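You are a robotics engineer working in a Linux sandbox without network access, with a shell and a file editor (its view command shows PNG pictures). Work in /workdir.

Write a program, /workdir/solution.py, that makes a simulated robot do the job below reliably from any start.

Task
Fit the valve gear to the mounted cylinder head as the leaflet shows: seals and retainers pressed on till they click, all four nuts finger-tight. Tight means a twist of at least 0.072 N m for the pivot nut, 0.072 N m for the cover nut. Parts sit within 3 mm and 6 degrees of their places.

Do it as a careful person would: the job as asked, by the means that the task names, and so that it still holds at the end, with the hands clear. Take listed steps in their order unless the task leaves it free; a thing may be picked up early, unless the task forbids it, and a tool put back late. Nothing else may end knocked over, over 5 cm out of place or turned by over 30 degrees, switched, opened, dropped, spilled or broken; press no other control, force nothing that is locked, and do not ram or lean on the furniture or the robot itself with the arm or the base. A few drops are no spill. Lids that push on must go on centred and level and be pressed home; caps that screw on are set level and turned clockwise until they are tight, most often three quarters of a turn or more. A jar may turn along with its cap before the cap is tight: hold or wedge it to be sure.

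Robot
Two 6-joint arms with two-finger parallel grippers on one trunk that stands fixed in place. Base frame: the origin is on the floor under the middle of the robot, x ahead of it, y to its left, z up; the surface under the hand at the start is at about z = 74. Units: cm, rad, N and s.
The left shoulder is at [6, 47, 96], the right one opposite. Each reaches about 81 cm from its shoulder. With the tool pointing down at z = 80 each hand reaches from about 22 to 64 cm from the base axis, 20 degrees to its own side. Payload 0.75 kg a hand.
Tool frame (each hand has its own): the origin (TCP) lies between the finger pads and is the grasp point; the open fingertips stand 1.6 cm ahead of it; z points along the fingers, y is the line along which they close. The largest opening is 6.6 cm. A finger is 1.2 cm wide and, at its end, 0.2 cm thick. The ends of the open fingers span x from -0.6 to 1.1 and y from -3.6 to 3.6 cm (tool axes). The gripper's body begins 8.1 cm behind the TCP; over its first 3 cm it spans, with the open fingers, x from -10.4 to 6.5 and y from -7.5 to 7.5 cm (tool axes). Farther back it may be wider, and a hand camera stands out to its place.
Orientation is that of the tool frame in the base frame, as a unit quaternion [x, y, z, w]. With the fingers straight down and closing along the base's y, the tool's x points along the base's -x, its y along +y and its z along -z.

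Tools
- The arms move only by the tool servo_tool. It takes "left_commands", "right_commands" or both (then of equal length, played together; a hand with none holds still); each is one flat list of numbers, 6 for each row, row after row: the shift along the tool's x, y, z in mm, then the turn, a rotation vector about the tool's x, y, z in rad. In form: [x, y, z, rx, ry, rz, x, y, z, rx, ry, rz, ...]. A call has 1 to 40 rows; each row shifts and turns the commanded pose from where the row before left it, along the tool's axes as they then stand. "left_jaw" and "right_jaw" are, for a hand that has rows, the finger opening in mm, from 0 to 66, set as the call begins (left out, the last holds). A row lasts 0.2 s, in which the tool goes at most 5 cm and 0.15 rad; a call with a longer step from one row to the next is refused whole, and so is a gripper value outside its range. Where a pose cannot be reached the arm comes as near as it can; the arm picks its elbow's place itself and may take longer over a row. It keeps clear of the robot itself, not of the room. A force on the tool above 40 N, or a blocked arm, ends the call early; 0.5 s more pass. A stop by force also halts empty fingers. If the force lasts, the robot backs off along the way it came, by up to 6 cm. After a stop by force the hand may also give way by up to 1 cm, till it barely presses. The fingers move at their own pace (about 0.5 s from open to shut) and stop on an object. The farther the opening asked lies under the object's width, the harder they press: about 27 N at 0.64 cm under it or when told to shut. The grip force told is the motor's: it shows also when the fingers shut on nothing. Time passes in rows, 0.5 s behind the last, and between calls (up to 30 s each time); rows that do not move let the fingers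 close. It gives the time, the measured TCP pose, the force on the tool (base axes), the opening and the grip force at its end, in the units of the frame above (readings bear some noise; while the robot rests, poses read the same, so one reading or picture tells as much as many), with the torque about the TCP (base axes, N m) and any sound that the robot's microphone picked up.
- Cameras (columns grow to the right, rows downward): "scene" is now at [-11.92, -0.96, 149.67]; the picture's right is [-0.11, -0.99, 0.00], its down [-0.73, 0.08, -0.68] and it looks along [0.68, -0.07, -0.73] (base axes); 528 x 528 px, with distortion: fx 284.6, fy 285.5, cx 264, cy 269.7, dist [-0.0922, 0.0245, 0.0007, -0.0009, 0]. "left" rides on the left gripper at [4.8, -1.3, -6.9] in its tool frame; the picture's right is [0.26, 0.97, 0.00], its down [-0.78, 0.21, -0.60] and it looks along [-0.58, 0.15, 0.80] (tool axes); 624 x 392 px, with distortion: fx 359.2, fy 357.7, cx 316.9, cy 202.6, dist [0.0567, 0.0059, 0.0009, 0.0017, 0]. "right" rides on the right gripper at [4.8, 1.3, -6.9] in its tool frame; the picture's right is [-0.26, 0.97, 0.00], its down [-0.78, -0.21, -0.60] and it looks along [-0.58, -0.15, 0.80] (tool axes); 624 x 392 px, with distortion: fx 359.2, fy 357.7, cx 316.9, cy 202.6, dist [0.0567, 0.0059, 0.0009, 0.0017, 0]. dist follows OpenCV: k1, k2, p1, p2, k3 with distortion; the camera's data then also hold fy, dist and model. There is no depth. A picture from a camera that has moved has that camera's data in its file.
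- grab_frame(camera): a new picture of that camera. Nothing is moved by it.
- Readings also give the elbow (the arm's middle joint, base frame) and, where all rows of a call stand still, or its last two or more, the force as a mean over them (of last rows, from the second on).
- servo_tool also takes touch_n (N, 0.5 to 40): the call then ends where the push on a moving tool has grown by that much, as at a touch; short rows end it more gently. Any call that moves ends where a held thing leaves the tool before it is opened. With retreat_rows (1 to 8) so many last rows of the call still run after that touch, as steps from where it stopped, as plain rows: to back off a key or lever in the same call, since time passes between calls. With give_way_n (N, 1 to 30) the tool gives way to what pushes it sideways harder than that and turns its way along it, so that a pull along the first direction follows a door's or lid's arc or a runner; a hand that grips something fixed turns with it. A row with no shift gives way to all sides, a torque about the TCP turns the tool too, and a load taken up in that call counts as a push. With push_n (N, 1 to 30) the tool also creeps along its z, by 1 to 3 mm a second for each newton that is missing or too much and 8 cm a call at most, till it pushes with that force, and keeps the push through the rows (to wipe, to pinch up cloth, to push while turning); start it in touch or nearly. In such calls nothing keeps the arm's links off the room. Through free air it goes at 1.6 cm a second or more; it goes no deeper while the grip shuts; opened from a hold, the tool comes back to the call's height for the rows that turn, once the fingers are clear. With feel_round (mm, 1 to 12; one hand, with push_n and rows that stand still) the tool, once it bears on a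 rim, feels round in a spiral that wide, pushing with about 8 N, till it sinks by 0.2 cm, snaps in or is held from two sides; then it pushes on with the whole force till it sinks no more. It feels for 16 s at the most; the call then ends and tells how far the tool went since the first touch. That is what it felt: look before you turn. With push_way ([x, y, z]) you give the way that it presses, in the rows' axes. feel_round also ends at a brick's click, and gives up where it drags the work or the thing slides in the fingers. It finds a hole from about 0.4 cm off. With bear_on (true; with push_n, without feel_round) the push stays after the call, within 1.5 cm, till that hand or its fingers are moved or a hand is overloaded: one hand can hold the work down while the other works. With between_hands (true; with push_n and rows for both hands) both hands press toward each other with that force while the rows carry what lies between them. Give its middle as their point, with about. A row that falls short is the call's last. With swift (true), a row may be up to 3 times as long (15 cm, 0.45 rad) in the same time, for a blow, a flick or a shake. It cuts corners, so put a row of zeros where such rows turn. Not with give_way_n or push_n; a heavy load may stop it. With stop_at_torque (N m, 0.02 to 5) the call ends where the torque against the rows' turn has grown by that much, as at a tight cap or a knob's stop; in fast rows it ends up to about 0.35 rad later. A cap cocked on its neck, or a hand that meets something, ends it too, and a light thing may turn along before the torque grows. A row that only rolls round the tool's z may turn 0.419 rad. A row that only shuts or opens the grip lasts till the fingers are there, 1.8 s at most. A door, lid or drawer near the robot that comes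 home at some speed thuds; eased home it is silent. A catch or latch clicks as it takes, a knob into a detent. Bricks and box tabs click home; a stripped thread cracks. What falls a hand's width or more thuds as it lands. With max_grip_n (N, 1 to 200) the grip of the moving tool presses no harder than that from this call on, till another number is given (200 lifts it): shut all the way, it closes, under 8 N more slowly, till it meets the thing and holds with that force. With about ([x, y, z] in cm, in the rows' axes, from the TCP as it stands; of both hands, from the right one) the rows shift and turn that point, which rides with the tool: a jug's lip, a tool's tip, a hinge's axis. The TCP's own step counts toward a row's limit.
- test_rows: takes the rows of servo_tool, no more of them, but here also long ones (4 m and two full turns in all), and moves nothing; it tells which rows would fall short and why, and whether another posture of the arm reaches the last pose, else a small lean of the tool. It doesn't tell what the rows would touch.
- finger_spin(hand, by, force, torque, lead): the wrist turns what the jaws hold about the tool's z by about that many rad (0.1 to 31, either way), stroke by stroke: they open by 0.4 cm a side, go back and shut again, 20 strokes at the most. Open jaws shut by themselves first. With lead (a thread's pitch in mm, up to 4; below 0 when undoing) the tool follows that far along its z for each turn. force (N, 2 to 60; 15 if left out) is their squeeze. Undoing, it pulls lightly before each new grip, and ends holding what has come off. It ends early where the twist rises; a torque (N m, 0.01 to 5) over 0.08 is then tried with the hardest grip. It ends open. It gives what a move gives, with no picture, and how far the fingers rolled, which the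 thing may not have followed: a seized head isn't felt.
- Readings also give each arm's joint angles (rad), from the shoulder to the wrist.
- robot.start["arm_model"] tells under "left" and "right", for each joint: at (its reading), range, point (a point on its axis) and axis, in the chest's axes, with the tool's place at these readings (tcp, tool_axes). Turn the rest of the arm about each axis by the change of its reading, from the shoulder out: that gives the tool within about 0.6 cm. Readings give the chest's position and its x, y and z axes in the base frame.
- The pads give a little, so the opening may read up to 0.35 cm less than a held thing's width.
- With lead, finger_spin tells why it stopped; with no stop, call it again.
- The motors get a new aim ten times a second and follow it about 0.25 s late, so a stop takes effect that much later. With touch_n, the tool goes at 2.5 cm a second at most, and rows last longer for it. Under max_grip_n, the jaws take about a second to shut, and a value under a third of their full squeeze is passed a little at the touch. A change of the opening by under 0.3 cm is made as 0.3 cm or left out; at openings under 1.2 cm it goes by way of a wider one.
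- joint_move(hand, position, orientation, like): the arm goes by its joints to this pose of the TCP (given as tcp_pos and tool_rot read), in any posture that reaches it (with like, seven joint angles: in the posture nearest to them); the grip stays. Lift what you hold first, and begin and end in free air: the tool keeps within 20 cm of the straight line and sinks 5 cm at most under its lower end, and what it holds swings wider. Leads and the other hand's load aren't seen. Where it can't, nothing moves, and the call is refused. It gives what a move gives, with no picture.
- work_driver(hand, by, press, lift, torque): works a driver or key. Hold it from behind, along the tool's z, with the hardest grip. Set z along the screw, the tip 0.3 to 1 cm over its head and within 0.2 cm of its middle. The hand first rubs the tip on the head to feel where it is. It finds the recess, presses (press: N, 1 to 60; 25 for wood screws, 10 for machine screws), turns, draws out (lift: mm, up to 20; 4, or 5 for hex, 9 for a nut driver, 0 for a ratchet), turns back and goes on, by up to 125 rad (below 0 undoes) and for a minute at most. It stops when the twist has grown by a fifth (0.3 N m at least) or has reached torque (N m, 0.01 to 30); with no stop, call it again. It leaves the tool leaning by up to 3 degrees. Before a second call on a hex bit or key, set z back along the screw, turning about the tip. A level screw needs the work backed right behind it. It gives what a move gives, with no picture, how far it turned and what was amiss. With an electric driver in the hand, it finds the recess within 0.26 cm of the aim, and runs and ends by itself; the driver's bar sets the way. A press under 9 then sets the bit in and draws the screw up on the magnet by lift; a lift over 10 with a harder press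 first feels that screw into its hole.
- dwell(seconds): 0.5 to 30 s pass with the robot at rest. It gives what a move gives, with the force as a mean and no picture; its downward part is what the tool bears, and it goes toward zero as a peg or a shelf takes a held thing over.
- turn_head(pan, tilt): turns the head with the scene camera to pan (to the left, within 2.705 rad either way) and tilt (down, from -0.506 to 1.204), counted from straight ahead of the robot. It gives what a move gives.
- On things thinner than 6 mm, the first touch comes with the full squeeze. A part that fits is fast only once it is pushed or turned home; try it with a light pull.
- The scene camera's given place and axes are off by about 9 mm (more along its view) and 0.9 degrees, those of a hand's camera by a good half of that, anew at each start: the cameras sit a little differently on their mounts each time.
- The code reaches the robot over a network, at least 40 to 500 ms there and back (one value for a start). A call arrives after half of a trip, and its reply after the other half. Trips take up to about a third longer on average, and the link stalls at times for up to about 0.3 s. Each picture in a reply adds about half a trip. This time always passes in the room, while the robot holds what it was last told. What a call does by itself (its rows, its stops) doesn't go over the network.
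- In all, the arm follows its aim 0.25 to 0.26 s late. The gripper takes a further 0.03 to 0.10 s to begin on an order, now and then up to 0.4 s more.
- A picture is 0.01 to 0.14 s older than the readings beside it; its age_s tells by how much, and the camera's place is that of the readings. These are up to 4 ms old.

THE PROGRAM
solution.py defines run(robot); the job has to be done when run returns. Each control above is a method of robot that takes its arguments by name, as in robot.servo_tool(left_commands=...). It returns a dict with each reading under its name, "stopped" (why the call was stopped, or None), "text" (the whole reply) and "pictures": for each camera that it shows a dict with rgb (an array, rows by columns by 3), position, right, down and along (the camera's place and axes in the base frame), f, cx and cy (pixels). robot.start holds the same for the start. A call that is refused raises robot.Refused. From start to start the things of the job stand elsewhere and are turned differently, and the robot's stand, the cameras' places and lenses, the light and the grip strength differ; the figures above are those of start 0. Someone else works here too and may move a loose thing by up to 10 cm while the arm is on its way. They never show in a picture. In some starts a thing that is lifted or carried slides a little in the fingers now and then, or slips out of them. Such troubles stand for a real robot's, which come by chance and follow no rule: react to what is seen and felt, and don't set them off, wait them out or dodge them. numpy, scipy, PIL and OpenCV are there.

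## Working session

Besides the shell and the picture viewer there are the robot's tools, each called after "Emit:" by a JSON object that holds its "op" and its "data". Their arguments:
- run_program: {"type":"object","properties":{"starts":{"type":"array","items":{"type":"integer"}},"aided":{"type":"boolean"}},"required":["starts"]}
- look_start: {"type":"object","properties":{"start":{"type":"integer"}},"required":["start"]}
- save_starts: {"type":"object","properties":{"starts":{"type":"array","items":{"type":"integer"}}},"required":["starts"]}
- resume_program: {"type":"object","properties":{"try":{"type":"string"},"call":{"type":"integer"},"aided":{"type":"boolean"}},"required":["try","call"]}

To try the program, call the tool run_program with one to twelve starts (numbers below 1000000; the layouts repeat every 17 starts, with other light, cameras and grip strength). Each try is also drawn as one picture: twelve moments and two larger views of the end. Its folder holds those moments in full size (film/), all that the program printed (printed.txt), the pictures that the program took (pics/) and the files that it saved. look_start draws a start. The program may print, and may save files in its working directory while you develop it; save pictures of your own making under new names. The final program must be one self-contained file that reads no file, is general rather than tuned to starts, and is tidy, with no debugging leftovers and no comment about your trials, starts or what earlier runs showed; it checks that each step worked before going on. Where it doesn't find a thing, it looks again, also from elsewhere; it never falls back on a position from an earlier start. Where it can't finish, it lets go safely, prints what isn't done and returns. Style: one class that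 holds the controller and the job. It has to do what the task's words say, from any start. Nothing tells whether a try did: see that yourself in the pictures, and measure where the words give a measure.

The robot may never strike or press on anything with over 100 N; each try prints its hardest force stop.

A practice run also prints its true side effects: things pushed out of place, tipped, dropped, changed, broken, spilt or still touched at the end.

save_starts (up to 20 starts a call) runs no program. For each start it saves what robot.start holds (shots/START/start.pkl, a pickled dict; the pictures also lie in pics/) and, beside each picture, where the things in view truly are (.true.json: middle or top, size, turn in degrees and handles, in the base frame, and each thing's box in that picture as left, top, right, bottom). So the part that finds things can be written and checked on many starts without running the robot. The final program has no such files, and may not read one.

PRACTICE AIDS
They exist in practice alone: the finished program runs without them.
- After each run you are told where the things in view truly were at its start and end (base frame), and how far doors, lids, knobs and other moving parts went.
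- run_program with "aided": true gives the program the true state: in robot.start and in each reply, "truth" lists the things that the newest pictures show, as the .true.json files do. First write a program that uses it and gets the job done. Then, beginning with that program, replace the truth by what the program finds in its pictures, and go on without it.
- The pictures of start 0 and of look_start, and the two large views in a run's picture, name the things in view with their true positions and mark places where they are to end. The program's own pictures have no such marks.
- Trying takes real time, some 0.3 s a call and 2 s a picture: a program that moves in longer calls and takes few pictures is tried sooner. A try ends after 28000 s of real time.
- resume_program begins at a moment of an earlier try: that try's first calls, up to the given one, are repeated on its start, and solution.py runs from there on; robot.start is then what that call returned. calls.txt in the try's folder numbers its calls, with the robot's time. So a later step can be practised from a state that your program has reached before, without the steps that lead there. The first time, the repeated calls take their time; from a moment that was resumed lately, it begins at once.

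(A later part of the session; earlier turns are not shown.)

```bash
cd /workdir && cat src/h_act.py
```

```text
    # ---------------------------------------------------------------- taking and leaving

    def aim_at(self, arm, point, distance, heading, tilt, over):
        """The tool's pose at which its camera has the point at this distance, just past the fingertips."""
        axes = tool_axes(heading, tilt, over)
        way = axes @ arm.mount[:3, :3] @ unit(np.array([0, 0.12, 1]))
        return pose(point - way * distance - axes @ arm.mount[:3, 3], axes=axes)

    def widest(self, tool, width, thing):
        """The widest useful opening that keeps the fingers off the neighbours."""
        spares = (2.4, 1.8, 1.3)
        return width + next((spare for spare in spares if self.clearance(tool, width + spare, thing) > 0.6), 0.9)

    def locate(self, arm, thing, around=0.0):
        """Sights a thing from close by, a rod with its stand, and also what stands so far around it."""
        view, target = self.look(arm), thing.base or thing
        if thing.base:
            target.form = stand_form([rod.offset[1, 3] for rod in self.things if rod.base is target])
        if not self.sight(view, target, 0.65 * usual_score(target.name)):
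            self.forget(target)
            self.lost_at = thing.pose[:3, 3]
            raise Trouble(f"the {thing.name} is no longer where it was")
        for other in self.things:
            apart = norm((other.pose - thing.pose)[:2, 3]) - other.form.radius
            if other is not target and not other.base and other.name != "leaflet" and apart < around:
                self.sight(view, other, 0.8 * usual_score(other.name))

    def pick(self, thing, plan):
        """Closes in on a thing by sight, takes it and lifts it."""
        arm, hold = plan.arm, plan.hold
        grip = inv(thing.pose) @ plan.start @ hold.take

        def grasp(rise=0.0):
            return shifted(thing.pose @ grip, (rise + self.dip_of(thing.pose @ grip, hold.span)) * UP)

        self.travel(arm, self.stand_off(arm, grasp(), thing), max(hold.span + 2, 3.5))
        self.locate(arm, thing, 4 + thing.form.radius)
        aside = step_between(self.tool(arm), grasp())
        if norm(aside[3:]) > 12 * DEG or self.reach_cost(arm, thing, thing.pose, grip, hold.span, 0.06) == math.inf:
            raise Trouble(f"the {thing.name} lies otherwise than it seemed from afar")
        self.slide(arm, grasp(1.3), opening=self.widest(grasp(), hold.span, thing))
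        self.locate(arm, thing)
        self.slide(arm, grasp(0.4), speed=0.6)
        self.settle(arm, grasp(), across=0.08, height=0.06, turned=0.8 * DEG)
        self.grip(arm, 0, 5, max_grip_n=SQUEEZE.get(thing.name, 200))
        self.note("gripped", thing.name, arm.opening, arm.squeeze)
        self.forget(thing)
        if abs(arm.opening - hold.width) > 0.4:
            self.grip(arm, hold.span + 0.9)
            self.things.append(self.new_thing(thing.name, thing.pose, 1.0))
            raise Trouble(f"the fingers missed the {thing.name}")
        tool, tip = self.tool(arm), pose([0, 0, 1.4])
        slip = np.kron(np.eye(2), tool[:3, :3].T) @ step_between(tool @ tip, thing.pose @ grip @ tip) * [1, 0, 1, 0, 1, 0]
        arm.holds = Record(thing=thing, hold=hold, place=nudged(tip, slip) @ inv(tip) @ inv(hold.place))
        self.slide(arm, shifted(tool, self.rise_of(thing) * UP), speed=0.7, free=False)

    def back_off(self, arm, rise=1.5):
        """Draws the empty hand up and back from where it worked."""
        tool, best = self.tool(arm), (-math.inf, None)
        for up, back in ((rise + 1, 3), (rise + 3, 0), (1, rise + 3), (rise + 1, 1), (0, rise + 2), (1, 1)):
            goal = shifted(tool, up * UP - back * tool[:3, 2])
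            path = self.line(arm, [goal])
            if path is not None:
                room = min(self.clearance(blend(tool, goal, share), arm.opening, limit=0.6) for share in (0.2, 0.4, 0.7, 1))
                best = max(best, (room + 0.01 * (up + back), path), key=lambda row: row[0])
        self.glide(arm, best[1] or [arm.q - [0, 0.06, 0, 0, 0, 0]], 1.2, free=False)

    def in_hand(self, view):
        """Finds how the held thing lies between the fingers; tells whether the picture shows it."""
        held, best = view.arm.holds, None
        tool, scale = self.tool(view.arm, view.q), min(held.thing.form.radius, 2)
        held.thing.pose = tool @ held.place
        carry = carried_to(held.thing.pose[:3, 3], apply(tool, [0, 0, 1.4]))
        for shift, swing in ((0.1, 1.5), (0.4, 6.0), (0.5, 15.0)):
            spread = np.r_[shift, 0.03, shift, np.array([0.5, swing, 0.5]) * DEG * scale]
            found = self.search(view, held.thing, carry @ spread_along(tool, spread) @ carry.T)
            if best is None or found.score > best.score + 0.08:
                best = found
            if best.score > (0.6 if swing < 2 else 0.5) and best.surprise < 3:
                break
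        if best.score > 0.35:
            held.place = inv(tool) @ best.pose
        return best.score > 0.35

    def sight_head(self, view):
        """The head's pose as this view shows it, past the thing in the hand."""
        held = view.arm.holds
        if held:
            view.held = [view.held[0], (held.thing.form, inv(view.arm.mount) @ held.place)]
        found = self.sight(view, self.head, 0.3)
        view.held = view.held[:1]
        return found.pose if found else self.head.pose

    def let_go(self, arm, spare=0.7):
        held, arm.holds = arm.holds, None
        self.grip(arm, held.hold.width + spare)

    def set_down(self, arm, place):
        """Stands the held thing on the table."""
        held = arm.holds

        def goal(rise):
            tool = shifted(place, rise * UP) @ inv(held.place)
            return shifted(tool, self.dip_of(tool, held.hold.width) * UP)

        self.travel(arm, goal(2.0))
        self.in_hand(self.look(arm))
        self.slide(arm, goal(0.4), speed=0.6)
        self.slide(arm, goal(-0.1), speed=0.2, free=False)
        self.let_go(arm, 0.9)
        self.things.append(self.new_thing(held.thing.name, place, 0.5))
        self.back_off(arm)

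    def put_aside(self, arm):
        """Stands the held thing on a free place of the bench, however it now lies in the fingers."""
        held = arm.holds
        self.in_hand(self.look(arm))
        rows = [(strain + 0.03 * norm((place - held.thing.pose)[:2, 3]), place) for turns in self.free_poses(held.thing)
                for strain, place in self.choices(arm, inv(held.place), turns, rise=2.0)[:3]]
        _, place = self.cheapest(sorted(rows, key=lambda row: row[0]),
                                 lambda at: self.reach_cost(arm, held.thing, at, inv(held.place), held.hold.width, -0.3))
        if place is None:
            raise Trouble(f"there is no place for the {held.thing.name}")
        self.set_down(arm, place)

    # ------------------------------------------------------------------------- fitting

    @staticmethod
    def goal(arm, z, aside=(0, 0), yaw=0.0):
        """The tool's pose at which the held part stands over its seat at this height."""
        held = arm.holds
        return held.head @ shifted(held.seated, [*aside, z - held.seated[2, 3]]) @ pose(yaw=yaw) @ inv(held.place)

    def height(self, arm):
        return (inv(arm.holds.head) @ self.tool(arm) @ arm.holds.place)[2, 3]

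    def take_aim(self, arm):
        view = self.look(arm)
        if not self.in_hand(view):
            raise Trouble(f"the {arm.holds.thing.name} does not show between the fingers")
        arm.holds.head = self.sight_head(view)

    def leave_on(self, spot, offset):
        """Notes that a seat now has a part, which has this pose in the head's frame."""
        self.forget(spot.part)
        spot.part = self.new_thing(spot.name, self.head.pose @ offset)
        spot.part.seat, spot.part.base, spot.part.offset = spot, self.head, offset
        self.things.append(spot.part)

    def pass_gate(self, arm, gate, depth, tight):
        """Eases the held part past a stud's tip, a step or a hole's rim; tells whether it went."""
        for attempt in range(8):
            aside = level(attempt * 2.4)[:2] * 0.06 * math.sqrt(max(attempt - 1, 0))
            self.slide(arm, self.goal(arm, gate + 0.35, aside), speed=0.5, free=not tight)
            self.settle(arm, self.goal(arm, gate + 0.2, aside), across=0.05, height=0.15, point=arm.holds.place[:3, 3], tries=4)
            self.state(arm, "over %.2f" % gate)
            if attempt or tight:
                self.wiggle(arm, self.goal(arm, gate - 0.25, aside), 0.09, 4)
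            else:
                self.slide(arm, self.goal(arm, gate - 0.15, aside), speed=0.15, free=False)
            self.slide(arm, self.goal(arm, gate - depth, aside), speed=0.15, free=False)
            self.take_aim(arm)
            self.state(arm, "past")
            if self.height(arm) < gate - 0.6 * depth:
                return True
            self.slide(arm, self.goal(arm, gate + 0.6), speed=0.5, free=False)
            self.take_aim(arm)
        return False

    def bring_over(self, arm, spot, end):
        """Carries the held part to just above what leads it to its seat."""
        held = arm.holds
        held.head, held.seated = self.head.pose, inv(self.head.pose) @ end
        self.travel(arm, self.goal(arm, spot.entry + 1.3))
        self.take_aim(arm)
        self.slide(arm, self.goal(arm, spot.entry + 0.7), speed=0.6)
        self.take_aim(arm)

    def put_on(self, arm, spot, end):
        """Leads the held part down to its seat, or as near to it as the fingers can go, and lets go."""
        held = arm.holds
        self.bring_over(arm, spot, end)
        lowest = self.depth_for(self.head.pose @ held.seated, inv(held.place), held.hold.width - 0.2, spot)[0]
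        if lowest > spot.gates[-1]:
            raise Trouble(f"the {spot.name} has shifted too far in the fingers")
        lowest = min(lowest, spot.gates[-1] - 0.55)
        self.sounds.clear()
        for gate in spot.gates:
            if not self.pass_gate(arm, gate, 0.55, gate != spot.entry):
                raise Trouble(f"the {spot.name} does not go on")
        while self.height(arm) > lowest + 0.25:
            was = self.height(arm)
            self.slide(arm, self.goal(arm, max(was - 1.0, lowest)), speed=0.25, free=False)
            self.state(arm, "down")
            if was - self.height(arm) < 0.4 * min(was - lowest, 1.0):
                break
        self.let_go(arm)
        self.leave_on(spot, held.seated)
        spot.arm, spot.axes = arm, self.tool(arm)[:3, :3]
        if spot.name in PRESSED:
            self.press_home(spot, held.head)
        self.back_off(arm, 3)

    @staticmethod
    def pressing_pose(spot, head, z):
        """The tool's pose with its fingertips on a part that stands at this height, and their point that bears on it."""
        corner = np.array([np.clip(-4 * spot.axes[2, 0], -0.5, 0.5), 0, 1.6])
        return pose(apply(head, [*spot.place[:2, 3], z + PRESSED[spot.name][0]]) - spot.axes @ corner, axes=spot.axes), corner

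    def press_home(self, spot, head):
        """Presses a part down with both fingertips, harder and harder, till it clicks."""
        arm, (top, corner) = spot.arm, self.pressing_pose(spot, head, spot.place[2, 3])
        self.slide(arm, self.pressing_pose(spot, head, spot.entry + 0.5)[0], speed=0.6, free=False)
        self.grip(arm, PRESSED[spot.name][1], 5)
        self.slide(arm, shifted(top, 0.6 * UP), speed=0.3, free=False)
        self.settle(arm, shifted(top, 0.4 * UP), across=0.07, height=0.2, point=corner, tries=3, free=False)
        self.slide(arm, top, speed=0.2, free=False)
        for force in (5, 10, 15, 20, 25, 30):
            if self.clicked() or not self.slide(arm, top, push=-force * UP):
                break
            self.note("    press", force, (apply(self.tool(arm), corner) - apply(top, corner)) * 10, arm.force, arm.opening)
        spot.done, spot.efforts = self.clicked(), spot.efforts + 1
        self.slide(arm, shifted(top, 0.5 * UP), speed=0.3, free=False)

    def clicked(self):
        return "snap" in self.sounds or "click" in self.sounds

    def press_again(self, spot):
        self.travel(spot.arm, self.pressing_pose(spot, self.head.pose, spot.entry + 1.5)[0], 3.0)
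        self.press_home(spot, self.sight_head(self.look(spot.arm)))
        self.back_off(spot.arm, 3)

    # ---------------------------------------------------------------------------- nuts

    def start_nut(self, arm, spot, end):
        """Sets the held nut on its stud and turns it till the thread holds it against a light pull."""
        held = arm.holds
        self.bring_over(arm, spot, end)
        for attempt in range(8):
            aside = level(attempt * 2.4)[:2] * 0.06 * math.sqrt(max(attempt - 1, 0))
            self.slide(arm, self.goal(arm, spot.entry + 0.35, aside), speed=0.5)
            self.settle(arm, self.goal(arm, spot.entry + 0.2, aside), across=0.04, height=0.15, point=held.place[:3, 3])
            self.wiggle(arm, self.goal(arm, spot.leave - 0.2, aside), 0.07 if attempt else 0.03, 3)
            self.state(arm, "on")
            self.slide(arm, *(self.goal(arm, spot.leave - 0.25, aside, -angle * DEG) for angle in range(10, 61, 10)),
                       speed=2.5, free=False)
            self.state(arm, "turned")
            self.slide(arm, self.goal(arm, spot.leave + 0.55, aside, -60 * DEG), speed=0.15, free=False)
            self.take_aim(arm)
            self.state(arm, "pulled")
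            if self.height(arm) < spot.leave + 0.27:
                self.slide(arm, self.goal(arm, spot.leave, aside, -60 * DEG), speed=0.3, free=False)
                self.let_go(arm, 0.9)
                self.leave_on(spot, shifted(held.seated, (spot.leave - spot.place[2, 3]) * UP) @ pose(yaw=-60 * DEG))
                self.back_off(arm, 1.0)
                return
            self.slide(arm, *(self.goal(arm, spot.entry + 0.8, yaw=-angle * DEG) for angle in range(60, -1, -10)), speed=3)
            self.take_aim(arm)
        raise Trouble(f"the {spot.name} does not take the thread")

    def tighten(self, spot):
        """Turns a started nut stroke by stroke, till it stands still and its corners force a firm grip apart."""
        nut, (*_, flats, width, _) = spot.part, grips_of(spot.name)[0]
        plan = self.plan_strokes(spot, width)
        arm, head, z = plan.arm, self.head.pose, nut.offset[2, 3]
        self.note("STROKES", arm.name, np.degrees([plan.tilt, plan.first, plan.last]), plan.over)

        def at(heading, rise=0.0):
            return hand_pose(apply(head, [*spot.place[:2, 3], z + 0.6 + rise]), heading, plan.tilt, plan.over)

        def swing_to(heading, **options):
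            now = plan.first + wrap(yaw_of(self.tool(arm) @ inv(at(plan.first))) + 1) - 1
            headings = np.linspace(now, heading, int(abs(heading - now) / (8 * DEG)) + 2)[1:]
            self.slide(arm, *map(at, headings), speed=4, free=False, **options)
            return arm.opening

        first, doubtful = plan.first - (plan.first - yaw_of(nut.pose) - flats + 5 * DEG) % (60 * DEG) + 5 * DEG, False
        self.travel(arm, at(first, 1.6), width + 1.1)
        head = self.sight_head(self.look(arm))
        self.slide(arm, at(first), speed=0.5)
        for stroke in range(60):
            self.settle(arm, at(first), across=0.12, height=0.15, turned=3 * DEG, tries=3, free=False)
            stops = [first - angle * DEG for angle in ((2, 15, 30, 45) if doubtful else (25,))]
            stops = [heading for heading in stops if heading > plan.last] + [plan.last]
            widths = [swing_to(stops[0], opening=0, pause=6, max_grip_n=24 if doubtful else 16), *map(swing_to, stops[1:])]
            self.grip(arm, width + 1.0, 2)
            if doubtful or max(widths) > width + 0.03 or stroke % 6 == 0:
                self.note("   stroke", stroke, np.array(widths), z, arm.force)
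            if min(widths) < width - 0.4:
                raise Trouble(f"the fingers came off the {spot.name}")
            if doubtful and np.max(widths - np.minimum.accumulate(widths)) > 0.07:
                spot.efforts += 1
                break
            doubtful, first = max(widths) > width + 0.03, plan.first
            z = max(z - PITCH * (stops[0] - plan.last + 25 * DEG) / (2 * math.pi), spot.place[2, 3])
            swing_to(first)
        self.leave_on(spot, shifted(nut.offset, (z - nut.offset[2, 3]) * UP))
        self.back_off(arm, 2)

    # ------------------------------------------------------------------------- checking

    def side_views(self, thing):
        """Rows of (arm, tool pose) from which a thing's height on the head shows, the best first."""
        point, rows = apply(thing.pose, [0, 0, thing.form.corners[:, 2].max() - 0.5]), []
        for arm, swerve, tilt, distance in itertools.product(self.arms, np.arange(-1.2, 1.3, 0.4), (5, 20), (16, 21)):
            heading = bearing(point - arm.links.shoulder) + swerve
            tool = self.aim_at(arm, point, distance + thing.form.radius, heading, tilt * DEG, 0)
            if self.strain(arm, tool) < 3 and self.clearance(tool, 6.6) >= 1.5:
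                view = Record(**{**vars(arm.view), "pose": tool @ arm.mount, "held": [(fingers_form(6.6), inv(arm.mount))]})
                edge = outline(view, thing.form, thing.pose, self.blockers(view, thing))
                turning = np.abs(self.joints_for(arm, tool) - arm.q).max()
                rows.append((edge.weights @ np.abs(edge.jacobian[:, 2]) * (0.3 if arm.parked else 1 - 0.1 * turning), arm, tool))
        chosen = []
        for _, arm, tool in sorted(rows, key=lambda row: -row[0]):
            if all(norm(step_between(tool, other)[3:]) > 0.7 for _, other in chosen):
                chosen.append((arm, tool))
        return chosen

    def inspect(self, spot):
        """Looks at a seat from the side; its part's pose in the head's frame, seated or caught higher up, or None."""
        thing, best = spot.part, None
        seated = pose(spot.place[:3, 3], yaw_of(thing.offset))
        spread = [0.1, 0.1, 0.15, 0.05, 0.05, 0.1 if PERIOD[spot.name] else 0.001]
        for count, (arm, tool) in enumerate(self.side_views(thing)[:3]):
            self.travel(arm, tool, 6.6)
            view = self.look(arm)
            head, others = self.sight_head(view), self.blockers(view, thing)
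            self.read_colours(view)
            fits = [fit(view, thing.form, head @ seated @ pose(rise * UP, yaw), spread, others, reach=4, tries=8)
                    for rise in np.arange(0, spot.entry + 0.3 - spot.place[2, 3], 0.3)
                    for yaw in (np.arange(4) * 15 * DEG if "nut" in spot.name else (0,))]
            for found in fits:
                found.offset = inv(head) @ found.pose
                found.sure = found.score * self.tinted(view, spot.name, found.pose, others)
                found.sure += 0.05 * self.is_seated(spot, found.offset)
            found = max(fits, key=lambda f: f.sure)
            self.inspected(view, spot, head, fits, found)
            best = found if best is None or found.sure > best.sure else best
            if best.sure > (0.55 if self.is_seated(spot, best.offset) or count or "nut" in spot.name else 0.9):
                break
        return best.offset if best and best.sure > 0.35 else None

    def tinted(self, view, name, place, others):
        """Up to 1, how well the pixels in which a part should show have its tint."""
        if name not in LOOKS or LOOKS[name][0] == "steel":
            return 1.0
        points = apply(place, self.clouds[name][::3])
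        u, v = np.round(project(view, points[sees(view, points, [(self.forms[name], place), *others])])).astype(int).T
        return min(0.4 + swell(view.tints[LOOKS[name][0]], 1)[v, u].sum() / (len(u) + 1) / LOOKS[name][1], 1.0)

    @staticmethod
    def is_seated(spot, offset):
        miss = step_between(spot.place, offset)
        turned = abs(wrap(yaw_of(offset), spot.period)) if spot.period else 0
        return bool(norm(miss[:2]) < 0.25 and abs(miss[2]) < 0.3 and lean_of(offset) < 5.5 * DEG and turned < 4.5 * DEG)
```

```bash
cd /workdir && cat src/i_find.py src/j_job.py dev/devjob.py dev/go.sh
```

```text
    # ------------------------------------------------------------------------- finding

    def spot_in_scene(self, view, name, places, spread, reach):
        """The best fit of a big thing in the scene camera's picture, from these first guesses."""
        form, fits = self.forms[name], []
        for start in sweep(view, form, places, reach, keep=12):
            foot = on_plane(view, project(view, apply(start, form.centre)), TABLE + form.centre[2])
            guess = pose(foot - about_z(yaw_of(start)) @ form.centre, yaw_of(start))
            fits.append(fit(view, form, guess, spread, reach=5))
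        return max(fits, key=lambda f: f.score * min(f.length, 100))

    def find_head(self):
        """Finds the cylinder head, and the leaflet behind it, with the scene camera."""
        for pan, tilt, yaws in ((None, None, 20), (0, 0.85, 60), (0.35, 0.9, 180), (-0.35, 0.9, 180)):
            if pan is not None:
                self.call("turn_head", pan=pan, tilt=tilt)
            view = view_of(self.robot.grab_frame(camera="scene")["pictures"]["scene"], upright=False)
            places = [pose([x, y, TABLE], yaw * DEG) for x in (36, 48, 60) for y in range(-36, 37, 12)
                      for yaw in range(-yaws, yaws + 1, 20)]
            found = self.spot_in_scene(view, "head", places, [1.5, 1.5, 1.0, 0.02, 0.02, 0.2], 26)
            if found.score > 0.6:
                break
        else:
            raise Trouble("the cylinder head is not in sight")
        place = pose([*found.pose[:2, 3], TABLE], yaw_of(found.pose))
        view.pose = place @ inv(found.pose) @ view.pose
        places = [place @ pose([x, y, 0], yaw * DEG) for x in (22, 30) for y in (-12, 0, 12) for yaw in range(-20, 21, 4)]
        board = self.spot_in_scene(view, "leaflet", places, [2.0, 2.0, 0.3, 0.01, 0.01, 0.1], 24)
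        self.head = self.new_thing("head", place)
        self.things = [self.head] + [self.new_thing("leaflet", board.pose)] * (board.score > 0.55)
        self.note("head", place[:2, 3], found.score, "leaflet", board.pose[:2, 3], board.score)

    def learn_arm(self, arm):
        """Looks at the head from several sides, to find the camera's mount and what the arm's readings miss."""
        middle, views = apply(self.head.pose, 9 * UP), []
        radial = bearing(middle - arm.links.shoulder)
        for distance, swerve, tilt, over, opening in ((34, 0, 10, 0, 6.6), (26, -0.5, 38, 1, 4.5), (22, 0.6, 35, 1, 6.6),
                                                      (24, 0.5, 15, 0, 6.6), (24, -0.4, 20, 0, 3.5), (28, 0.9, 30, 1, 5.5),
                                                      (28, 0.2, 25, 0, 2.5)):
            goals = [self.aim_at(arm, middle, distance + more * (1 - over) / 2, radial + swerve * arm.side,
                                 (tilt + more) * DEG, over) for more in range(0, 40, 4)]
            goal = next((goal for goal in goals if self.strain(arm, goal) < 3), None)
            if goal is not None:
                self.travel(arm, goal, opening)
                views.append(self.look(arm))
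            if len(views) >= 4 and self.find_mount(arm, views):
                break
        else:
            raise Trouble(f"the {arm.name} camera does not show the fingers")
        for least in (0.6, 0.5):
            views = [view for view in views if not self.sight(view, self.head, least)]
        if not any(s.arm is arm for s in self.sightings):
            raise Trouble(f"the {arm.name} camera does not show the head")

    def coverage(self, view):
        """How well a view shows each spot of the table."""
        spots = self.table.reshape(-1, 3)
        tall = [(thing.form, thing.pose) for thing in self.things if thing.name in ("head", "cover", "stand", "leaflet")]
        clear = cv2.erode(sees(view, spots, margin=0.1).reshape(self.table.shape[:2]).astype(np.uint8), np.ones((3, 3)))
        seen = clear.ravel() > 0
        seen[seen] = sees(Record(**{**vars(view), "held": []}), spots[seen], tall)
        return seen * np.clip((42 - np.linalg.norm(spots - view.pose[:3, 3], axis=1)) / 12, 0, 1)

    def list_lookouts(self):
        """Lays a grid over the table and lists the poses from which the hands can overlook it."""
        self.table = apply(self.head.pose, [[(x, y, 0.5) for y in range(-40, 41, 2)] for x in range(-26, 19, 2)])
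        self.lookouts = []
        for arm in self.arms:
            view = Record(**{**vars(arm.view), "held": [(fingers_form(6.6), inv(arm.mount))]})
            for point, swerve, (tilt, over) in itertools.product(self.table[2::4, 2::4].reshape(-1, 3), (-0.8, 0, 0.8),
                                                                 ((35, 1), (50, 1), (0, 0))):
                tool = self.aim_at(arm, point, 29, bearing(point - arm.links.shoulder) + swerve, tilt * DEG, over)
                if self.strain(arm, tool) < 2 and tool[0, 3] > 20 and self.clearance(tool, 6.6, limit=3.0) >= 3.0:
                    view.pose = tool @ arm.mount
                    self.lookouts.append(Record(arm=arm, tool=tool, shows=self.coverage(view), used=0))

    def explore(self, interest, enough, looks):
        """Looks, so many times at most, where there is most of interest left to see, till that is enough."""
        for _ in range(looks):
            if enough(interest):
                break
            self.lookouts.sort(key=lambda out: -out.shows @ interest * 0.4 ** out.used * (1 - 0.35 * out.arm.parked))
            lookout = next(out for out in self.lookouts if self.clearance(out.tool, 6.6) >= 1.5)
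            lookout.used += 1
            self.travel(lookout.arm, lookout.tool, 6.6)
            view = self.look(lookout.arm)
            self.scan(view)
            interest = interest * (1 - 0.85 * self.coverage(view))
            self.note("explored", lookout.arm.name, interest.sum(), dict(self.wanted()))

    def read_colours(self, view):
        """Adds to a view its tints, and the pixels in which the bench, or what lies on it, can be seen."""
        view.open = view.valid & ~mask_of(view, view.held[0][0], view.pose @ view.held[0][1], 0.08)
        for thing in self.things:
            if thing.name in ("head", "leaflet", "stand") or thing.base:
                view.open &= ~mask_of(view, thing.form, thing.pose, 0.3)
        spots = np.round(project(view, self.table[3:-2].reshape(-1, 3))).astype(int)
        spots = spots[np.all((spots >= 0) & (spots < view.size), 1)]
        spots = spots[view.open[spots[:, 1], spots[:, 0]]]
        samples = view.smooth[spots[:, 1], spots[:, 0]]
        for room in (2.5, 1.0):
            green, blue, _ = hues_of(samples, view.arm.bench)
            wooden = (np.abs(green) < 0.06 * room) & (np.abs(blue) < 0.15 * room)
            if wooden.sum() >= 15:
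                view.arm.bench = np.median(samples[wooden], 0)
        view.tints = tints_of(view, view.arm.bench)

    def proposals(self, view, name, free):
        """The places on the bench round which there is enough of a thing's tint."""
        form, (tint, share, _) = self.forms[name], LOOKS[name]
        gap = 0.08 + form.radius / 14
        grid = apply(self.head.pose, np.stack(np.meshgrid(np.arange(-27, 19, gap), np.arange(-44, 44, gap), form.centre[2]), -1)[:, :, 0])
        pixels = project(view, grid).astype(np.float32)
        density = cv2.remap((view.tints[tint] & free).astype(np.float32), pixels[..., 0], pixels[..., 1], cv2.INTER_LINEAR)
        density = cv2.GaussianBlur(density, (0, 0), 0.6 * form.radius / gap)
        least = share * (0.06 if name in ("gasket", "sticks") else 0.2)
        peaks = np.argwhere((density == cv2.dilate(density, np.ones((11, 11)))) & (density > least))
        peaks = peaks[np.argsort(-density[peaks[:, 0], peaks[:, 1]])[:8]]
        return [grid[row, column] * [1, 1, 0] + TABLE * UP for row, column in peaks]

    def judge(self, view, name, found, free):
        """Adds to a fit how sure it is: enough of the thing shows, it has its tints, and the bench lies round it."""
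        form, (tint, share, usual) = self.forms[name], LOOKS[name]
        whole, corners = mask_of(view, form, found.pose, -0.04), project(view, apply(found.pose, form.corners))
        inner, ring = whole & free, swell(whole, 6) & ~swell(whole, 3) & free
        shown = np.all((corners > 0) & (corners < view.size), 1).mean() * inner.sum() / (whole.sum() + 1)
        tinted = view.tints[tint][inner].sum() / (inner.sum() + 1) / share
        alone = view.tints["bench"][ring].sum() / (ring.sum() + 1)
        found.name, found.mask, found.shown, found.tinted, found.alone = name, inner, shown, tinted, alone
        found.sure = found.score / usual * min(tinted, 1) * min(alone / 0.65, 1) * min(shown / 0.5, 0.6 + 0.4 * shown)
        for index, tint in MARKS.get(name, ()):
            mark = mask_of(view, shape(form.solids[index:index + 1]), found.pose, -0.04) & free
            found.sure *= min(0.75 + 0.8 * view.tints[tint][mark].sum() / (mark.sum() + 10), 1)
        return found

    def detect(self, view, name, point, free, others):
        """The best fit of a thing near a point of the bench, with how sure it is."""
        form, period, loose = self.forms[name], PERIOD[name], name == "gasket"
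        yaws = np.arange(0, period or 0.1, min(15 * DEG, 1.0 / form.radius))
        places = [pose(point + 0.5 * loose * UP - about_z(yaw) @ form.centre * [1, 1, 0], yaw) for yaw in yaws]
        reach = (0.4 + 0.5 * form.radius) * view.f / norm(point - view.pose[:3, 3])
        spread = [1.0, 1.0, 0.25 + 0.1 * loose, *[0.07 if loose else 0.015] * 2, 0.15 if period else 0.001]
        best = Record(name=name, sure=0.0)
        for start in sweep(view, form, places, reach, others, keep=2 + len(yaws) // 6):
            z = places[0][2, 3]
            middle = on_plane(view, project(view, apply(start, form.centre)), z + form.centre[2])
            guess = pose(middle - about_z(yaw_of(start)) @ form.centre, yaw_of(start))
            found = fit(view, form, guess, spread, others, reach=5, tries=12)
            best = max(best, self.judge(view, name, found, free), key=lambda f: f.sure)
        return best

    def detect_all(self, view, names):
        """The things of these kinds that a view shows on the bench."""
        self.read_colours(view)
        hull = cv2.convexHull(np.argwhere(~swell(~(view.tints["bench"] & view.open), 4))[:, ::-1].astype(np.int32))
        if hull is None:
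            return []
        free = view.open & (cv2.fillConvexPoly(np.zeros(view.open.shape, np.uint8), hull, 1) > 0)
        others, finds = [(self.head.form, self.head.pose)], []
        for group in (BIG, SMALL):
            rivals = [self.detect(view, name, point, free, others) for name in group if name in names
                      for point in self.proposals(view, name, free)]
            for found in sorted(rivals, key=lambda f: -f.sure - 0.1 * (f.name in ("plate", "rocker"))):
                if found.sure > 0.55 and (found.mask & free).sum() > 0.6 * found.mask.sum():
                    free = free & ~swell(found.mask, 2)
                    others.append((self.forms[found.name], found.pose))
                    finds.append(found)
        return finds

    def loose(self, name):
        return [thing for thing in self.things if thing.name == name and not thing.seat and thing.sure > SURE]

    def needed(self):
        return collections.Counter(spot.name for spot in self.seats if not spot.part)

    def wanted(self):
        """How many parts of each kind are still to be found."""
        return self.needed() - collections.Counter({name: len(self.loose(name)) for name in self.needed()})

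    def clash(self, first, second):
        """Whether two things cannot both be where they are believed to be."""
        apart = norm((apply(first.pose, first.form.centre) - apply(second.pose, second.form.centre))[:2])
        if first.name == second.name and (first.name in BIG or apart < 1.1):
            return True
        return ({first.name, second.name} != {"gasket", "sticks"}
                and gap_to(first.form, apply(inv(first.pose) @ second.pose, self.clouds[second.name])) < -0.05)

    def scan(self, view):
        """Brings the list of things on the bench up to date with a view."""
        self.sight(view, self.head, 0.55)
        names = [*self.needed(), "sticks"] + ["rack"] * ("rod" in self.wanted())
        finds = [self.new_thing(found.name, pose([*found.pose[:2, 3], TABLE + 0.5 * (found.name == "gasket")], yaw_of(found.pose)),
                                0.7, found.sure) for found in self.detect_all(view, names)]
        self.note("   finds", [(t.name, round(t.sure, 2)) for t in finds])
        for thing in [thing for thing in self.things if thing.name in LOOKS and not thing.seat]:
            points = apply(thing.pose, thing.form.corners)
            plain = sees(view, points, self.blockers(view, thing), 0.3).all() and norm(points[0] - view.pose[:3, 3]) < 38
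            if plain and not any(new.name == thing.name and norm((new.pose - thing.pose)[:2, 3]) < 1 for new in finds):
                thing.sure *= 0.7
                if thing.sure < 0.5:
                    self.forget(thing)
        for new in finds:
            rivals = [thing for thing in self.things if thing.name in LOOKS and not thing.seat and self.clash(new, thing)]
            if all(new.sure > rival.sure for rival in rivals):
                for rival in rivals:
                    self.forget(rival)
                self.things += self.unpack(view, new) if new.name == "rack" and new.sure > SURE else [new]

    def unpack(self, view, rack):
        """A rack as its stand and the rods that are still in it."""
        stand = self.new_thing("stand", rack.pose, 0.7)
        rods = [self.new_thing("rod", rack.pose @ pose([0, y, 0.4])) for y in (2, -2)]
        for rod in rods:
            rod.base, rod.offset = stand, inv(rack.pose) @ rod.pose
        rods.sort(key=lambda rod: -fit(view, rod.form, rod.pose, [0.2, 0.2, 0.2, 0.02, 0.02, 0.001]).score)
        return [stand, *rods[:self.wanted()["rod"]]]

    def survey(self):
        spots = self.table[..., 0].size
        self.explore(np.ones(spots), lambda interest: not self.wanted() and interest.sum() < 0.2 * spots, 22)

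    def seek(self, name):
        """Looks for what has gone astray, first round where it was lost, then all over the bench."""
        spots = self.table.reshape(-1, 3)
        if self.lost_at is not None:
            interest = np.exp(-np.sum((spots - self.lost_at)[:, :2] ** 2, 1) / 150) + 0.02
            self.lost_at = None
            self.explore(interest, lambda _: not self.wanted(), 6)
        self.explore(np.ones(len(spots)), lambda _: self.loose(name), 16)
        if not self.loose(name):
            raise Trouble(f"the {name} is nowhere to be seen")

    def get_ready(self):
        for arm in self.arms:
            self.sync(arm, arm.q)
        for arm in self.arms:
            self.park(arm)
        self.find_head()
        for arm in self.arms:
            self.learn_arm(arm)
        self.list_lookouts()

    # -------------------------------------------------------------------------- the work

    def carry(self, thing, spot, plan):
        self.show_plan(plan, thing)
        self.tried = (plan.arm.name, plan.hold.kind)
        self.pick(thing, plan)
        if not plan.final:
            self.set_down(plan.arm, plan.end)
        elif "nut" in spot.name:
            self.start_nut(plan.arm, spot, plan.end)
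        else:
            self.put_on(plan.arm, spot, plan.end)

    def fetch(self, spot):
        """Takes a part from the bench a step on toward its seat."""
        self.seek(spot.name)
        things = sorted(self.loose(spot.name), key=lambda thing: -thing.sure)[:self.needed()[spot.name]]
        for thing in sorted(things, key=lambda thing: -thing.pose[1, 3] * spot.place[1, 3]):
            plan = self.plan_carry(thing, spot)
            if plan:
                return self.carry(thing, spot, plan)
        raise Trouble(f"no hand can take the {spot.name}")

    def check(self, spot):
        """Inspects the part on a seat, and does what is still needed to get it home."""
        offset = self.inspect(spot)
        if offset is None:
            self.lost_at = spot.part.pose[:3, 3]
            self.forget(spot.part)
            raise Trouble(f"the {spot.name} is not on its seat")
        self.leave_on(spot, offset)
        if self.is_seated(spot, offset) and spot.efforts >= ("nut" in spot.name) + 2 * (spot.name in PRESSED):
            spot.done = True
        elif "nut" in spot.name:
            self.tighten(spot)
        elif spot.name in PRESSED:
            self.press_again(spot)
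        else:
            spot.part.base, spot.part.spread = None, np.array([0.3, 0.3, 0.3, 0.06, 0.06, spot.part.spread[5]])
            plan = self.plan_carry(spot.part, spot)
            if plan is None:
                raise Trouble(f"the {spot.name} is caught where no hand can take it")
            self.carry(spot.part, spot, plan)

    def recover(self, spot):
        """After a setback, frees the hands: what is still held goes back on the bench."""
        for arm in (arm for arm in self.arms if not arm.parked):
            held = arm.holds
            self.call("dwell", seconds=1.0)
            if held:
                offset = inv(self.head.pose) @ self.tool(arm) @ held.place
                over_seat = norm((offset - spot.place)[:2, 3]) < 1.2
                if arm.opening > 0.4 * held.hold.width:
                    rise = (spot.entry + 1.3 if over_seat else 3.4) - offset[2, 3]
                    self.slide(arm, shifted(self.tool(arm), max(rise, 0.1) * UP), speed=0.5, free=False)
                    self.put_aside(arm)
                    continue
                arm.holds, self.lost_at = None, apply(self.head.pose, offset[:3, 3])
                if over_seat:
                    self.leave_on(spot, pose(spot.place[:3, 3], yaw_of(offset)))
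            elif arm.squeeze > 3 and arm.opening > 0.2:
                self.grip(arm, arm.opening + 0.9)
            if self.clearance(self.tool(arm), arm.opening) < 1.5 or self.tool(arm)[2, 3] < TABLE + 5:
                self.back_off(arm)

    def install(self, spot):
        """Gets a part home on its seat, meeting whatever goes wrong on the way."""
        self.shunned.clear()
        upset = False
        for _ in range(24):
            try:
                self.tried = None
                (self.recover if upset else self.check if spot.part else self.fetch)(spot)
                upset = False
            except Trouble as trouble:
                print(f"{trouble}; trying again")
                self.note("TROUBLE", trouble)
                self.shunned[self.tried] += self.lost_at is None and "left the fingers" not in str(trouble)
                upset = True
            if spot.done and not upset:
                return
        raise Trouble(f"the {spot.name} could not be fitted")

    def work(self):
        self.get_ready()
        self.survey()
        for spot in self.seats:
            self.install(spot)
        for arm in self.arms:
            self.park(arm)
import sys,time,os; sys.path.insert(0,'/workdir/dev')
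from common import *
load(globals(),['a_geom.py','b_view.py','c_parts.py','d_arm.py'])
exec(compile(''.join(open('/workdir/src/'+f).read() for f in sorted(os.listdir('/workdir/src')) if f[0]>='e' and f.endswith('.py')),'job','exec'))
NAME={'stem seal':'seal','valve spring':'spring','spring retainer':'retainer','guide plate':'plate','push rod':'rod','rocker arm':'rocker','pivot nut':'pivot nut','cork gasket':'gasket','rocker cover':'cover','cover nut':'cover nut'}
def from_truth(t):
    n=NAME[t['name']]; yaw=(t['yaw']+90)*DEG; c=np.array(t['centre']); z=t['foot_top_z'][0]
    if n=='plate': c=c-level(yaw)*1.11
    if n=='gasket': z=c[2]-.1
    if n in('pivot nut','cover nut'): yaw=t['yaw']*DEG
    return n,pose([c[0],c[1],z],yaw)
class Loader(pickle.Unpickler):
    def find_class(s,m,n): return Record if n in('SimpleNamespace','Record') else super().find_class(m,n)
import types; sys.modules['rec']=types.ModuleType('rec'); sys.modules['rec'].Record=Record; Record.__module__='rec'
class Counting:
    def __init__(s,robot,job): s.r=robot; s.j=job; s.start=robot.start; s.Refused=getattr(robot,'Refused',KeyError)
    def __getattr__(s,name):
        def f(**kw):
            s.j.ncall+=1; r=getattr(s.r,name)(**kw); s.j.truth=r.get('truth') or s.j.truth; s.last=r
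            extra=[l for l in r['text'].split('\n') if not l.startswith(('left_','right_','chest','head pan','clock','right joints','left joints','stops so far'))]
            if extra and name!='grab_frame': s.j.note('  !!',name,str(extra)[:170])
            return r
        return f
class Dev(ValveGearJob):
    npic=0; ncall=0; truth=(); head0=None; PICS=True
    def __init__(s,robot):
        super().__init__(robot); s.robot=Counting(robot,s); s.truth=robot.start.get('truth',())
    def note(s,*a): print('%.0f #%d'%(s.reply['clock'],s.ncall),*[np.round(x,2) if isinstance(x,(float,np.ndarray)) else x for x in a],flush=True,file=open('log.txt','a'))
    def state(s,arm,tag):
        h=arm.holds; d=step_between(h.seated,inv(h.head)@s.tool(arm)@h.place); s.note('   ',tag,'mm',(d[:2]*10).round(1),'z',s.height(arm),'deg',np.degrees(d[3:]).round(1),'F',arm.force.round(0),'w',arm.opening,*([s.true_near(h.thing.name,s.tool(arm)@h.place)] if tag in('past','pulled') else []))
    def look(s,arm):
        v=super().look(arm); r=s.robot.last; s.npic+=1; v.id=s.npic; v.marks=[]; v.label=''; s.dump(v)
        if s.head0 is None and s.head: s.head0=np.array([*(np.round((s.head.pose[:2,3]-[0,2])/5)*5+[0,2]),74])
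        d=dict(picture=dict(r['pictures'][arm.name]),hand=arm.name,q=v.q,opening=v.opening,pose=v.pose,mount=arm.mount,truth=r.get('truth'),holds=arm.holds and (arm.holds.thing.name,arm.holds.place),things=[(t.name,t.pose) for t in s.things],bench=arm.bench)
        pickle.dump(d,open('v%03d.pkl'%v.id,'wb'))
        return v
    def dump(s,v): cv2.imwrite('v%03d.jpg'%v.id,draw(v,v.marks,1.5,label='%d %s'%(v.id,v.label),gamma=.8),[1,85])
    def mark(s,view,thing,f):
        if hasattr(view,'id'): view.marks.append(outline(view,thing.form,f.pose,s.blockers(view,thing)).pixels); view.label+=' %s %.2f'%(thing.name,f.score); s.dump(view)
    def search(s,view,thing,cover,*a,**k):
        f=super().search(view,thing,cover,*a,**k); d=step_between(thing.pose,f.pose); s.mark(view,thing,f)
        if hasattr(view,'id'): s.note('  v%d'%view.id,thing.name,'score %.2f len %d sur %.1f'%(f.score,f.length,f.surprise),'mm',(d[:3]*10).round(1),'deg',np.degrees(d[3:]).round(1))
        return f
    def true_near(s,name,place):
        c=[t for t in s.truth if NAME.get(t['name'])==name]
        if not c: return 'TRUE -'
        t=min(c,key=lambda t:norm(t['centre'][:2]-place[:2,3])); p=from_truth(t)[1]
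        return 'TRUE %s yaw %d tilt %d'%((p[:3,3]-s.head0).round(2),np.degrees(yaw_of(p)),t['tilt'])
    def inspected(s,view,spot,head,fits,f):
        s.mark(view,spot.part,f); seat=max([g for g in fits if s.is_seated(spot,g.offset)],key=lambda g:g.sure,default=None); rest=max([g for g in fits if not s.is_seated(spot,g.offset)],key=lambda g:g.sure,default=None)
        s.note('INSPECT v%d'%view.id,spot.name,'score %.2f sure %.2f len %d'%(f.score,f.sure,f.length),'seat %.2f other %.2f'%(seat.sure if seat else 0,rest.sure if rest else 0),f.offset[:3,3],'yaw %.0f tilt %.0f'%(np.degrees(yaw_of(f.offset)),np.degrees(lean_of(f.offset))),s.is_seated(spot,f.offset),s.true_near(spot.name,s.head.pose@spot.place))
    def show_plan(s,p,thing):
        over=p.hold.place[2,0]>0; hd=lambda P:round(np.degrees(bearing((P@p.hold.place)[:3,0]*(1 if over else -1))))
        s.note('PLAN',thing.name,thing.pose[:2,3],'%s t%d %s c%.1f at%s h%d>%d'%(p.arm.name,round(180-lean_of(p.hold.place)/DEG),'AB'[int(over)]+' skew'*(p.hold.span>p.hold.width),p.cost,apply(p.hold.place,[0,0,1.6])[:2].round(1),hd(p.start),hd(p.end)),'' if p.final else 'STAGE %s'%p.end[:2,3])
    def install(s,spot):
        if spot.done: return
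        s.save('%02d'%[id(x) for x in s.seats].index(id(spot))); super().install(spot); s.note('DONE',spot.name,s.true_near(spot.name,s.head.pose@spot.place))
    def recover(s,spot):
        s.ntr=getattr(s,'ntr',0)+1; s.save('t%02d'%s.ntr)
        if s.ntr>LIMIT: raise SystemError('too many troubles')
        super().recover(spot)
    def save(s,tag):
        keep=[a.view for a in s.arms]
        for a in s.arms: a.view=Record(**{k:vars(a.view)[k] for k in('f','centre','size','valid')})
        d={k:v for k,v in vars(s).items() if k not in('robot','reply','clouds')}
        pickle.dump(d,open('ck_%s.pkl'%tag,'wb')); s.note('CHECKPOINT',tag,'call',s.ncall)
        for a,v in zip(s.arms,keep): a.view=v
    @classmethod
    def resume(c,robot,path):
        s=c.__new__(c); vars(s).update(Loader(open(glob.glob(path)[0],'rb')).load()); s.robot=Counting(robot,s); s.reply=robot.start; s.ntr=0
        s.forms=part_forms(); s.clouds={n:cloud_of(f) for n,f in s.forms.items()}
        for t in s.things+[a.holds.thing for a in s.arms if a.holds]:
            if t.name!='stand': t.form=s.forms[t.name]
        return s
LIMIT=14
def main(robot,resume=None,upto=17):
    import traceback
    J=Dev.resume(robot,'/workdir/runs/'+resume) if resume else Dev(robot)
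    try:
        if not resume: J.get_ready(); J.survey(); J.note('THINGS',[(t.name,round(t.sure,2)) for t in J.things])
        elif '/ck_t' in resume: J.recover(next(x for x in J.seats if not x.done))
        for spot in J.seats[:upto]: J.install(spot)
        for arm in J.arms: J.park(arm)
        J.note('FINISHED')
    except Exception: J.note('FAILED',traceback.format_exc()[-700:])
    J.note('cpu',time.process_time())
#!/bin/sh
# usage: go.sh [resume] [upto]
printf "import os; os.environ['OMP_NUM_THREADS']=os.environ['OPENBLAS_NUM_THREADS']='1'\nexec(open('/workdir/dev/devjob.py').read())\ncv2.setNumThreads(1)\ndef run(robot): main(robot,'%s',%s)\n" "$1" "${2:-17}" > /workdir/solution.py
```

```bash
cd /workdir/runs && for d in 019_start*; do echo "== $d"; grep -E "TROUBLE|FAILED|FINISHED|cpu" $d/log.txt | cut -c1-110; done
```

```text
== 019_start19
446 #203 TROUBLE the fingers missed the retainer
457 #207 TROUBLE the retainer lies otherwise than it seemed from afar
493 #227 TROUBLE a pose is out of reach
498 #231 TROUBLE a pose is out of reach
501 #234 TROUBLE a pose is out of reach
504 #237 TROUBLE a pose is out of reach
507 #240 TROUBLE a pose is out of reach
510 #243 TROUBLE a pose is out of reach
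512 #246 TROUBLE a pose is out of reach
515 #249 TROUBLE a pose is out of reach
518 #252 TROUBLE a pose is out of reach
520 #255 TROUBLE a pose is out of reach
522 #256 FAILED Traceback (most recent call last):
522 #256 cpu 74.85
== 019_start20
343 #145 TROUBLE the spring is no longer where it was
814 #425 TROUBLE the rocker lies otherwise than it seemed from afar
830 #438 TROUBLE the fingers missed the rocker
848 #453 TROUBLE the fingers missed the rocker
854 #457 TROUBLE the rocker lies otherwise than it seemed from afar
959 #516 TROUBLE the fingers missed the rocker
1084 #587 TROUBLE the pivot nut has left the fingers
2585 #1316 TROUBLE the fingers came off the cover nut
2626 #1337 TROUBLE the fingers came off the cover nut
2666 #1356 TROUBLE the fingers came off the cover nut
2702 #1374 TROUBLE the fingers came off the cover nut
3088 #1564 TROUBLE the fingers came off the cover nut
3235 #1639 TROUBLE the fingers came off the cover nut
3259 #1653 TROUBLE the fingers came off the cover nut
3282 #1666 TROUBLE the fingers came off the cover nut
3282 #1666 FAILED Traceback (most recent call last):
3282 #1666 cpu 161.25
== 019_start22
273 #104 TROUBLE the fingers missed the seal
1467 #733 TROUBLE the fingers came off the pivot nut
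1540 #771 TROUBLE the fingers missed the gasket
1571 #782 TROUBLE the fingers missed the gasket
1602 #793 TROUBLE the gasket has left the fingers
2027 #996 TROUBLE the fingers came off the cover nut
2266 #1107 TROUBLE the fingers came off the cover nut
2418 #1173 TROUBLE the fingers came off the cover nut
2458 #1193 TROUBLE the fingers came off the cover nut
2505 #1217 FINISHED
2505 #1217 cpu 191.33
== 019_start23
436 #204 TROUBLE the seal does not go on
620 #333 TROUBLE the fingers missed the retainer
979 #581 TROUBLE the pivot nut has left the fingers
1598 #872 TROUBLE the fingers came off the pivot nut
1648 #897 TROUBLE the gasket lies otherwise than it seemed from afar
1760 #973 TROUBLE the fingers missed the cover nut
1796 #995 TROUBLE the cover nut has left the fingers
2057 #1114 TROUBLE the fingers came off the cover nut
2411 #1283 FINISHED
2411 #1283 cpu 150.43
== 019_start28
1011 #463 TROUBLE the pivot nut has left the fingers
1201 #539 TROUBLE the fingers came off the pivot nut
1352 #599 TROUBLE the fingers came off the pivot nut
1852 #811 TROUBLE the fingers missed the gasket
1936 #850 TROUBLE the cover has left the fingers
2302 #1010 TROUBLE the fingers came off the cover nut
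2429 #1064 TROUBLE the fingers came off the cover nut
2531 #1113 TROUBLE the cover nut has left the fingers
2650 #1153 TROUBLE the fingers came off the cover nut
2854 #1230 FINISHED
2854 #1230 cpu 159.72
== 019_start29
913 #478 TROUBLE a pose is out of reach
1666 #828 TROUBLE the fingers came off the pivot nut
1792 #888 TROUBLE the gasket has left the fingers
1991 #994 TROUBLE the fingers came off the cover nut
2018 #1008 TROUBLE the fingers came off the cover nut
2102 #1048 TROUBLE the fingers came off the cover nut
2204 #1087 TROUBLE the fingers came off the cover nut
2308 #1129 TROUBLE the fingers came off the cover nut
2332 #1141 TROUBLE the fingers came off the cover nut
2369 #1159 TROUBLE the fingers came off the cover nut
2394 #1170 TROUBLE the fingers came off the cover nut
2419 #1183 TROUBLE the fingers came off the cover nut
2540 #1245 TROUBLE the fingers came off the cover nut
2590 #1265 TROUBLE the fingers came off the cover nut
2892 #1406 FINISHED
2892 #1406 cpu 162.47
== 019_start30
791 #464 TROUBLE a pose is out of reach
884 #524 TROUBLE the pivot nut is no longer where it was
1133 #641 TROUBLE the fingers came off the pivot nut
1171 #659 TROUBLE the fingers came off the pivot nut
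1908 #1071 TROUBLE the fingers came off the cover nut
2022 #1119 TROUBLE the fingers came off the cover nut
2108 #1156 TROUBLE the fingers came off the cover nut
2170 #1186 TROUBLE the fingers came off the cover nut
2472 #1319 TROUBLE the fingers came off the cover nut
2593 #1372 TROUBLE the fingers came off the cover nut
2631 #1393 TROUBLE the fingers came off the cover nut
2668 #1413 TROUBLE the fingers came off the cover nut
2715 #1439 FINISHED
2715 #1439 cpu 161.76
== 019_start34
445 #193 TROUBLE the retainer has left the fingers
470 #208 TROUBLE the fingers missed the retainer
485 #220 TROUBLE the fingers missed the retainer
508 #233 TROUBLE the fingers missed the retainer
522 #244 TROUBLE the fingers missed the retainer
548 #260 TROUBLE the fingers missed the retainer
570 #273 TROUBLE the fingers missed the retainer
595 #286 TROUBLE the fingers missed the retainer
624 #302 TROUBLE the fingers missed the retainer
1422 #755 TROUBLE the fingers came off the pivot nut
1844 #954 TROUBLE the fingers came off the pivot nut
1886 #978 TROUBLE the fingers came off the pivot nut
1956 #1012 TROUBLE the gasket has left the fingers
2016 #1043 TROUBLE the gasket has left the fingers
2034 #1050 TROUBLE the cover lies otherwise than it seemed from afar
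2034 #1050 FAILED Traceback (most recent call last):
2034 #1050 cpu 171.06
```

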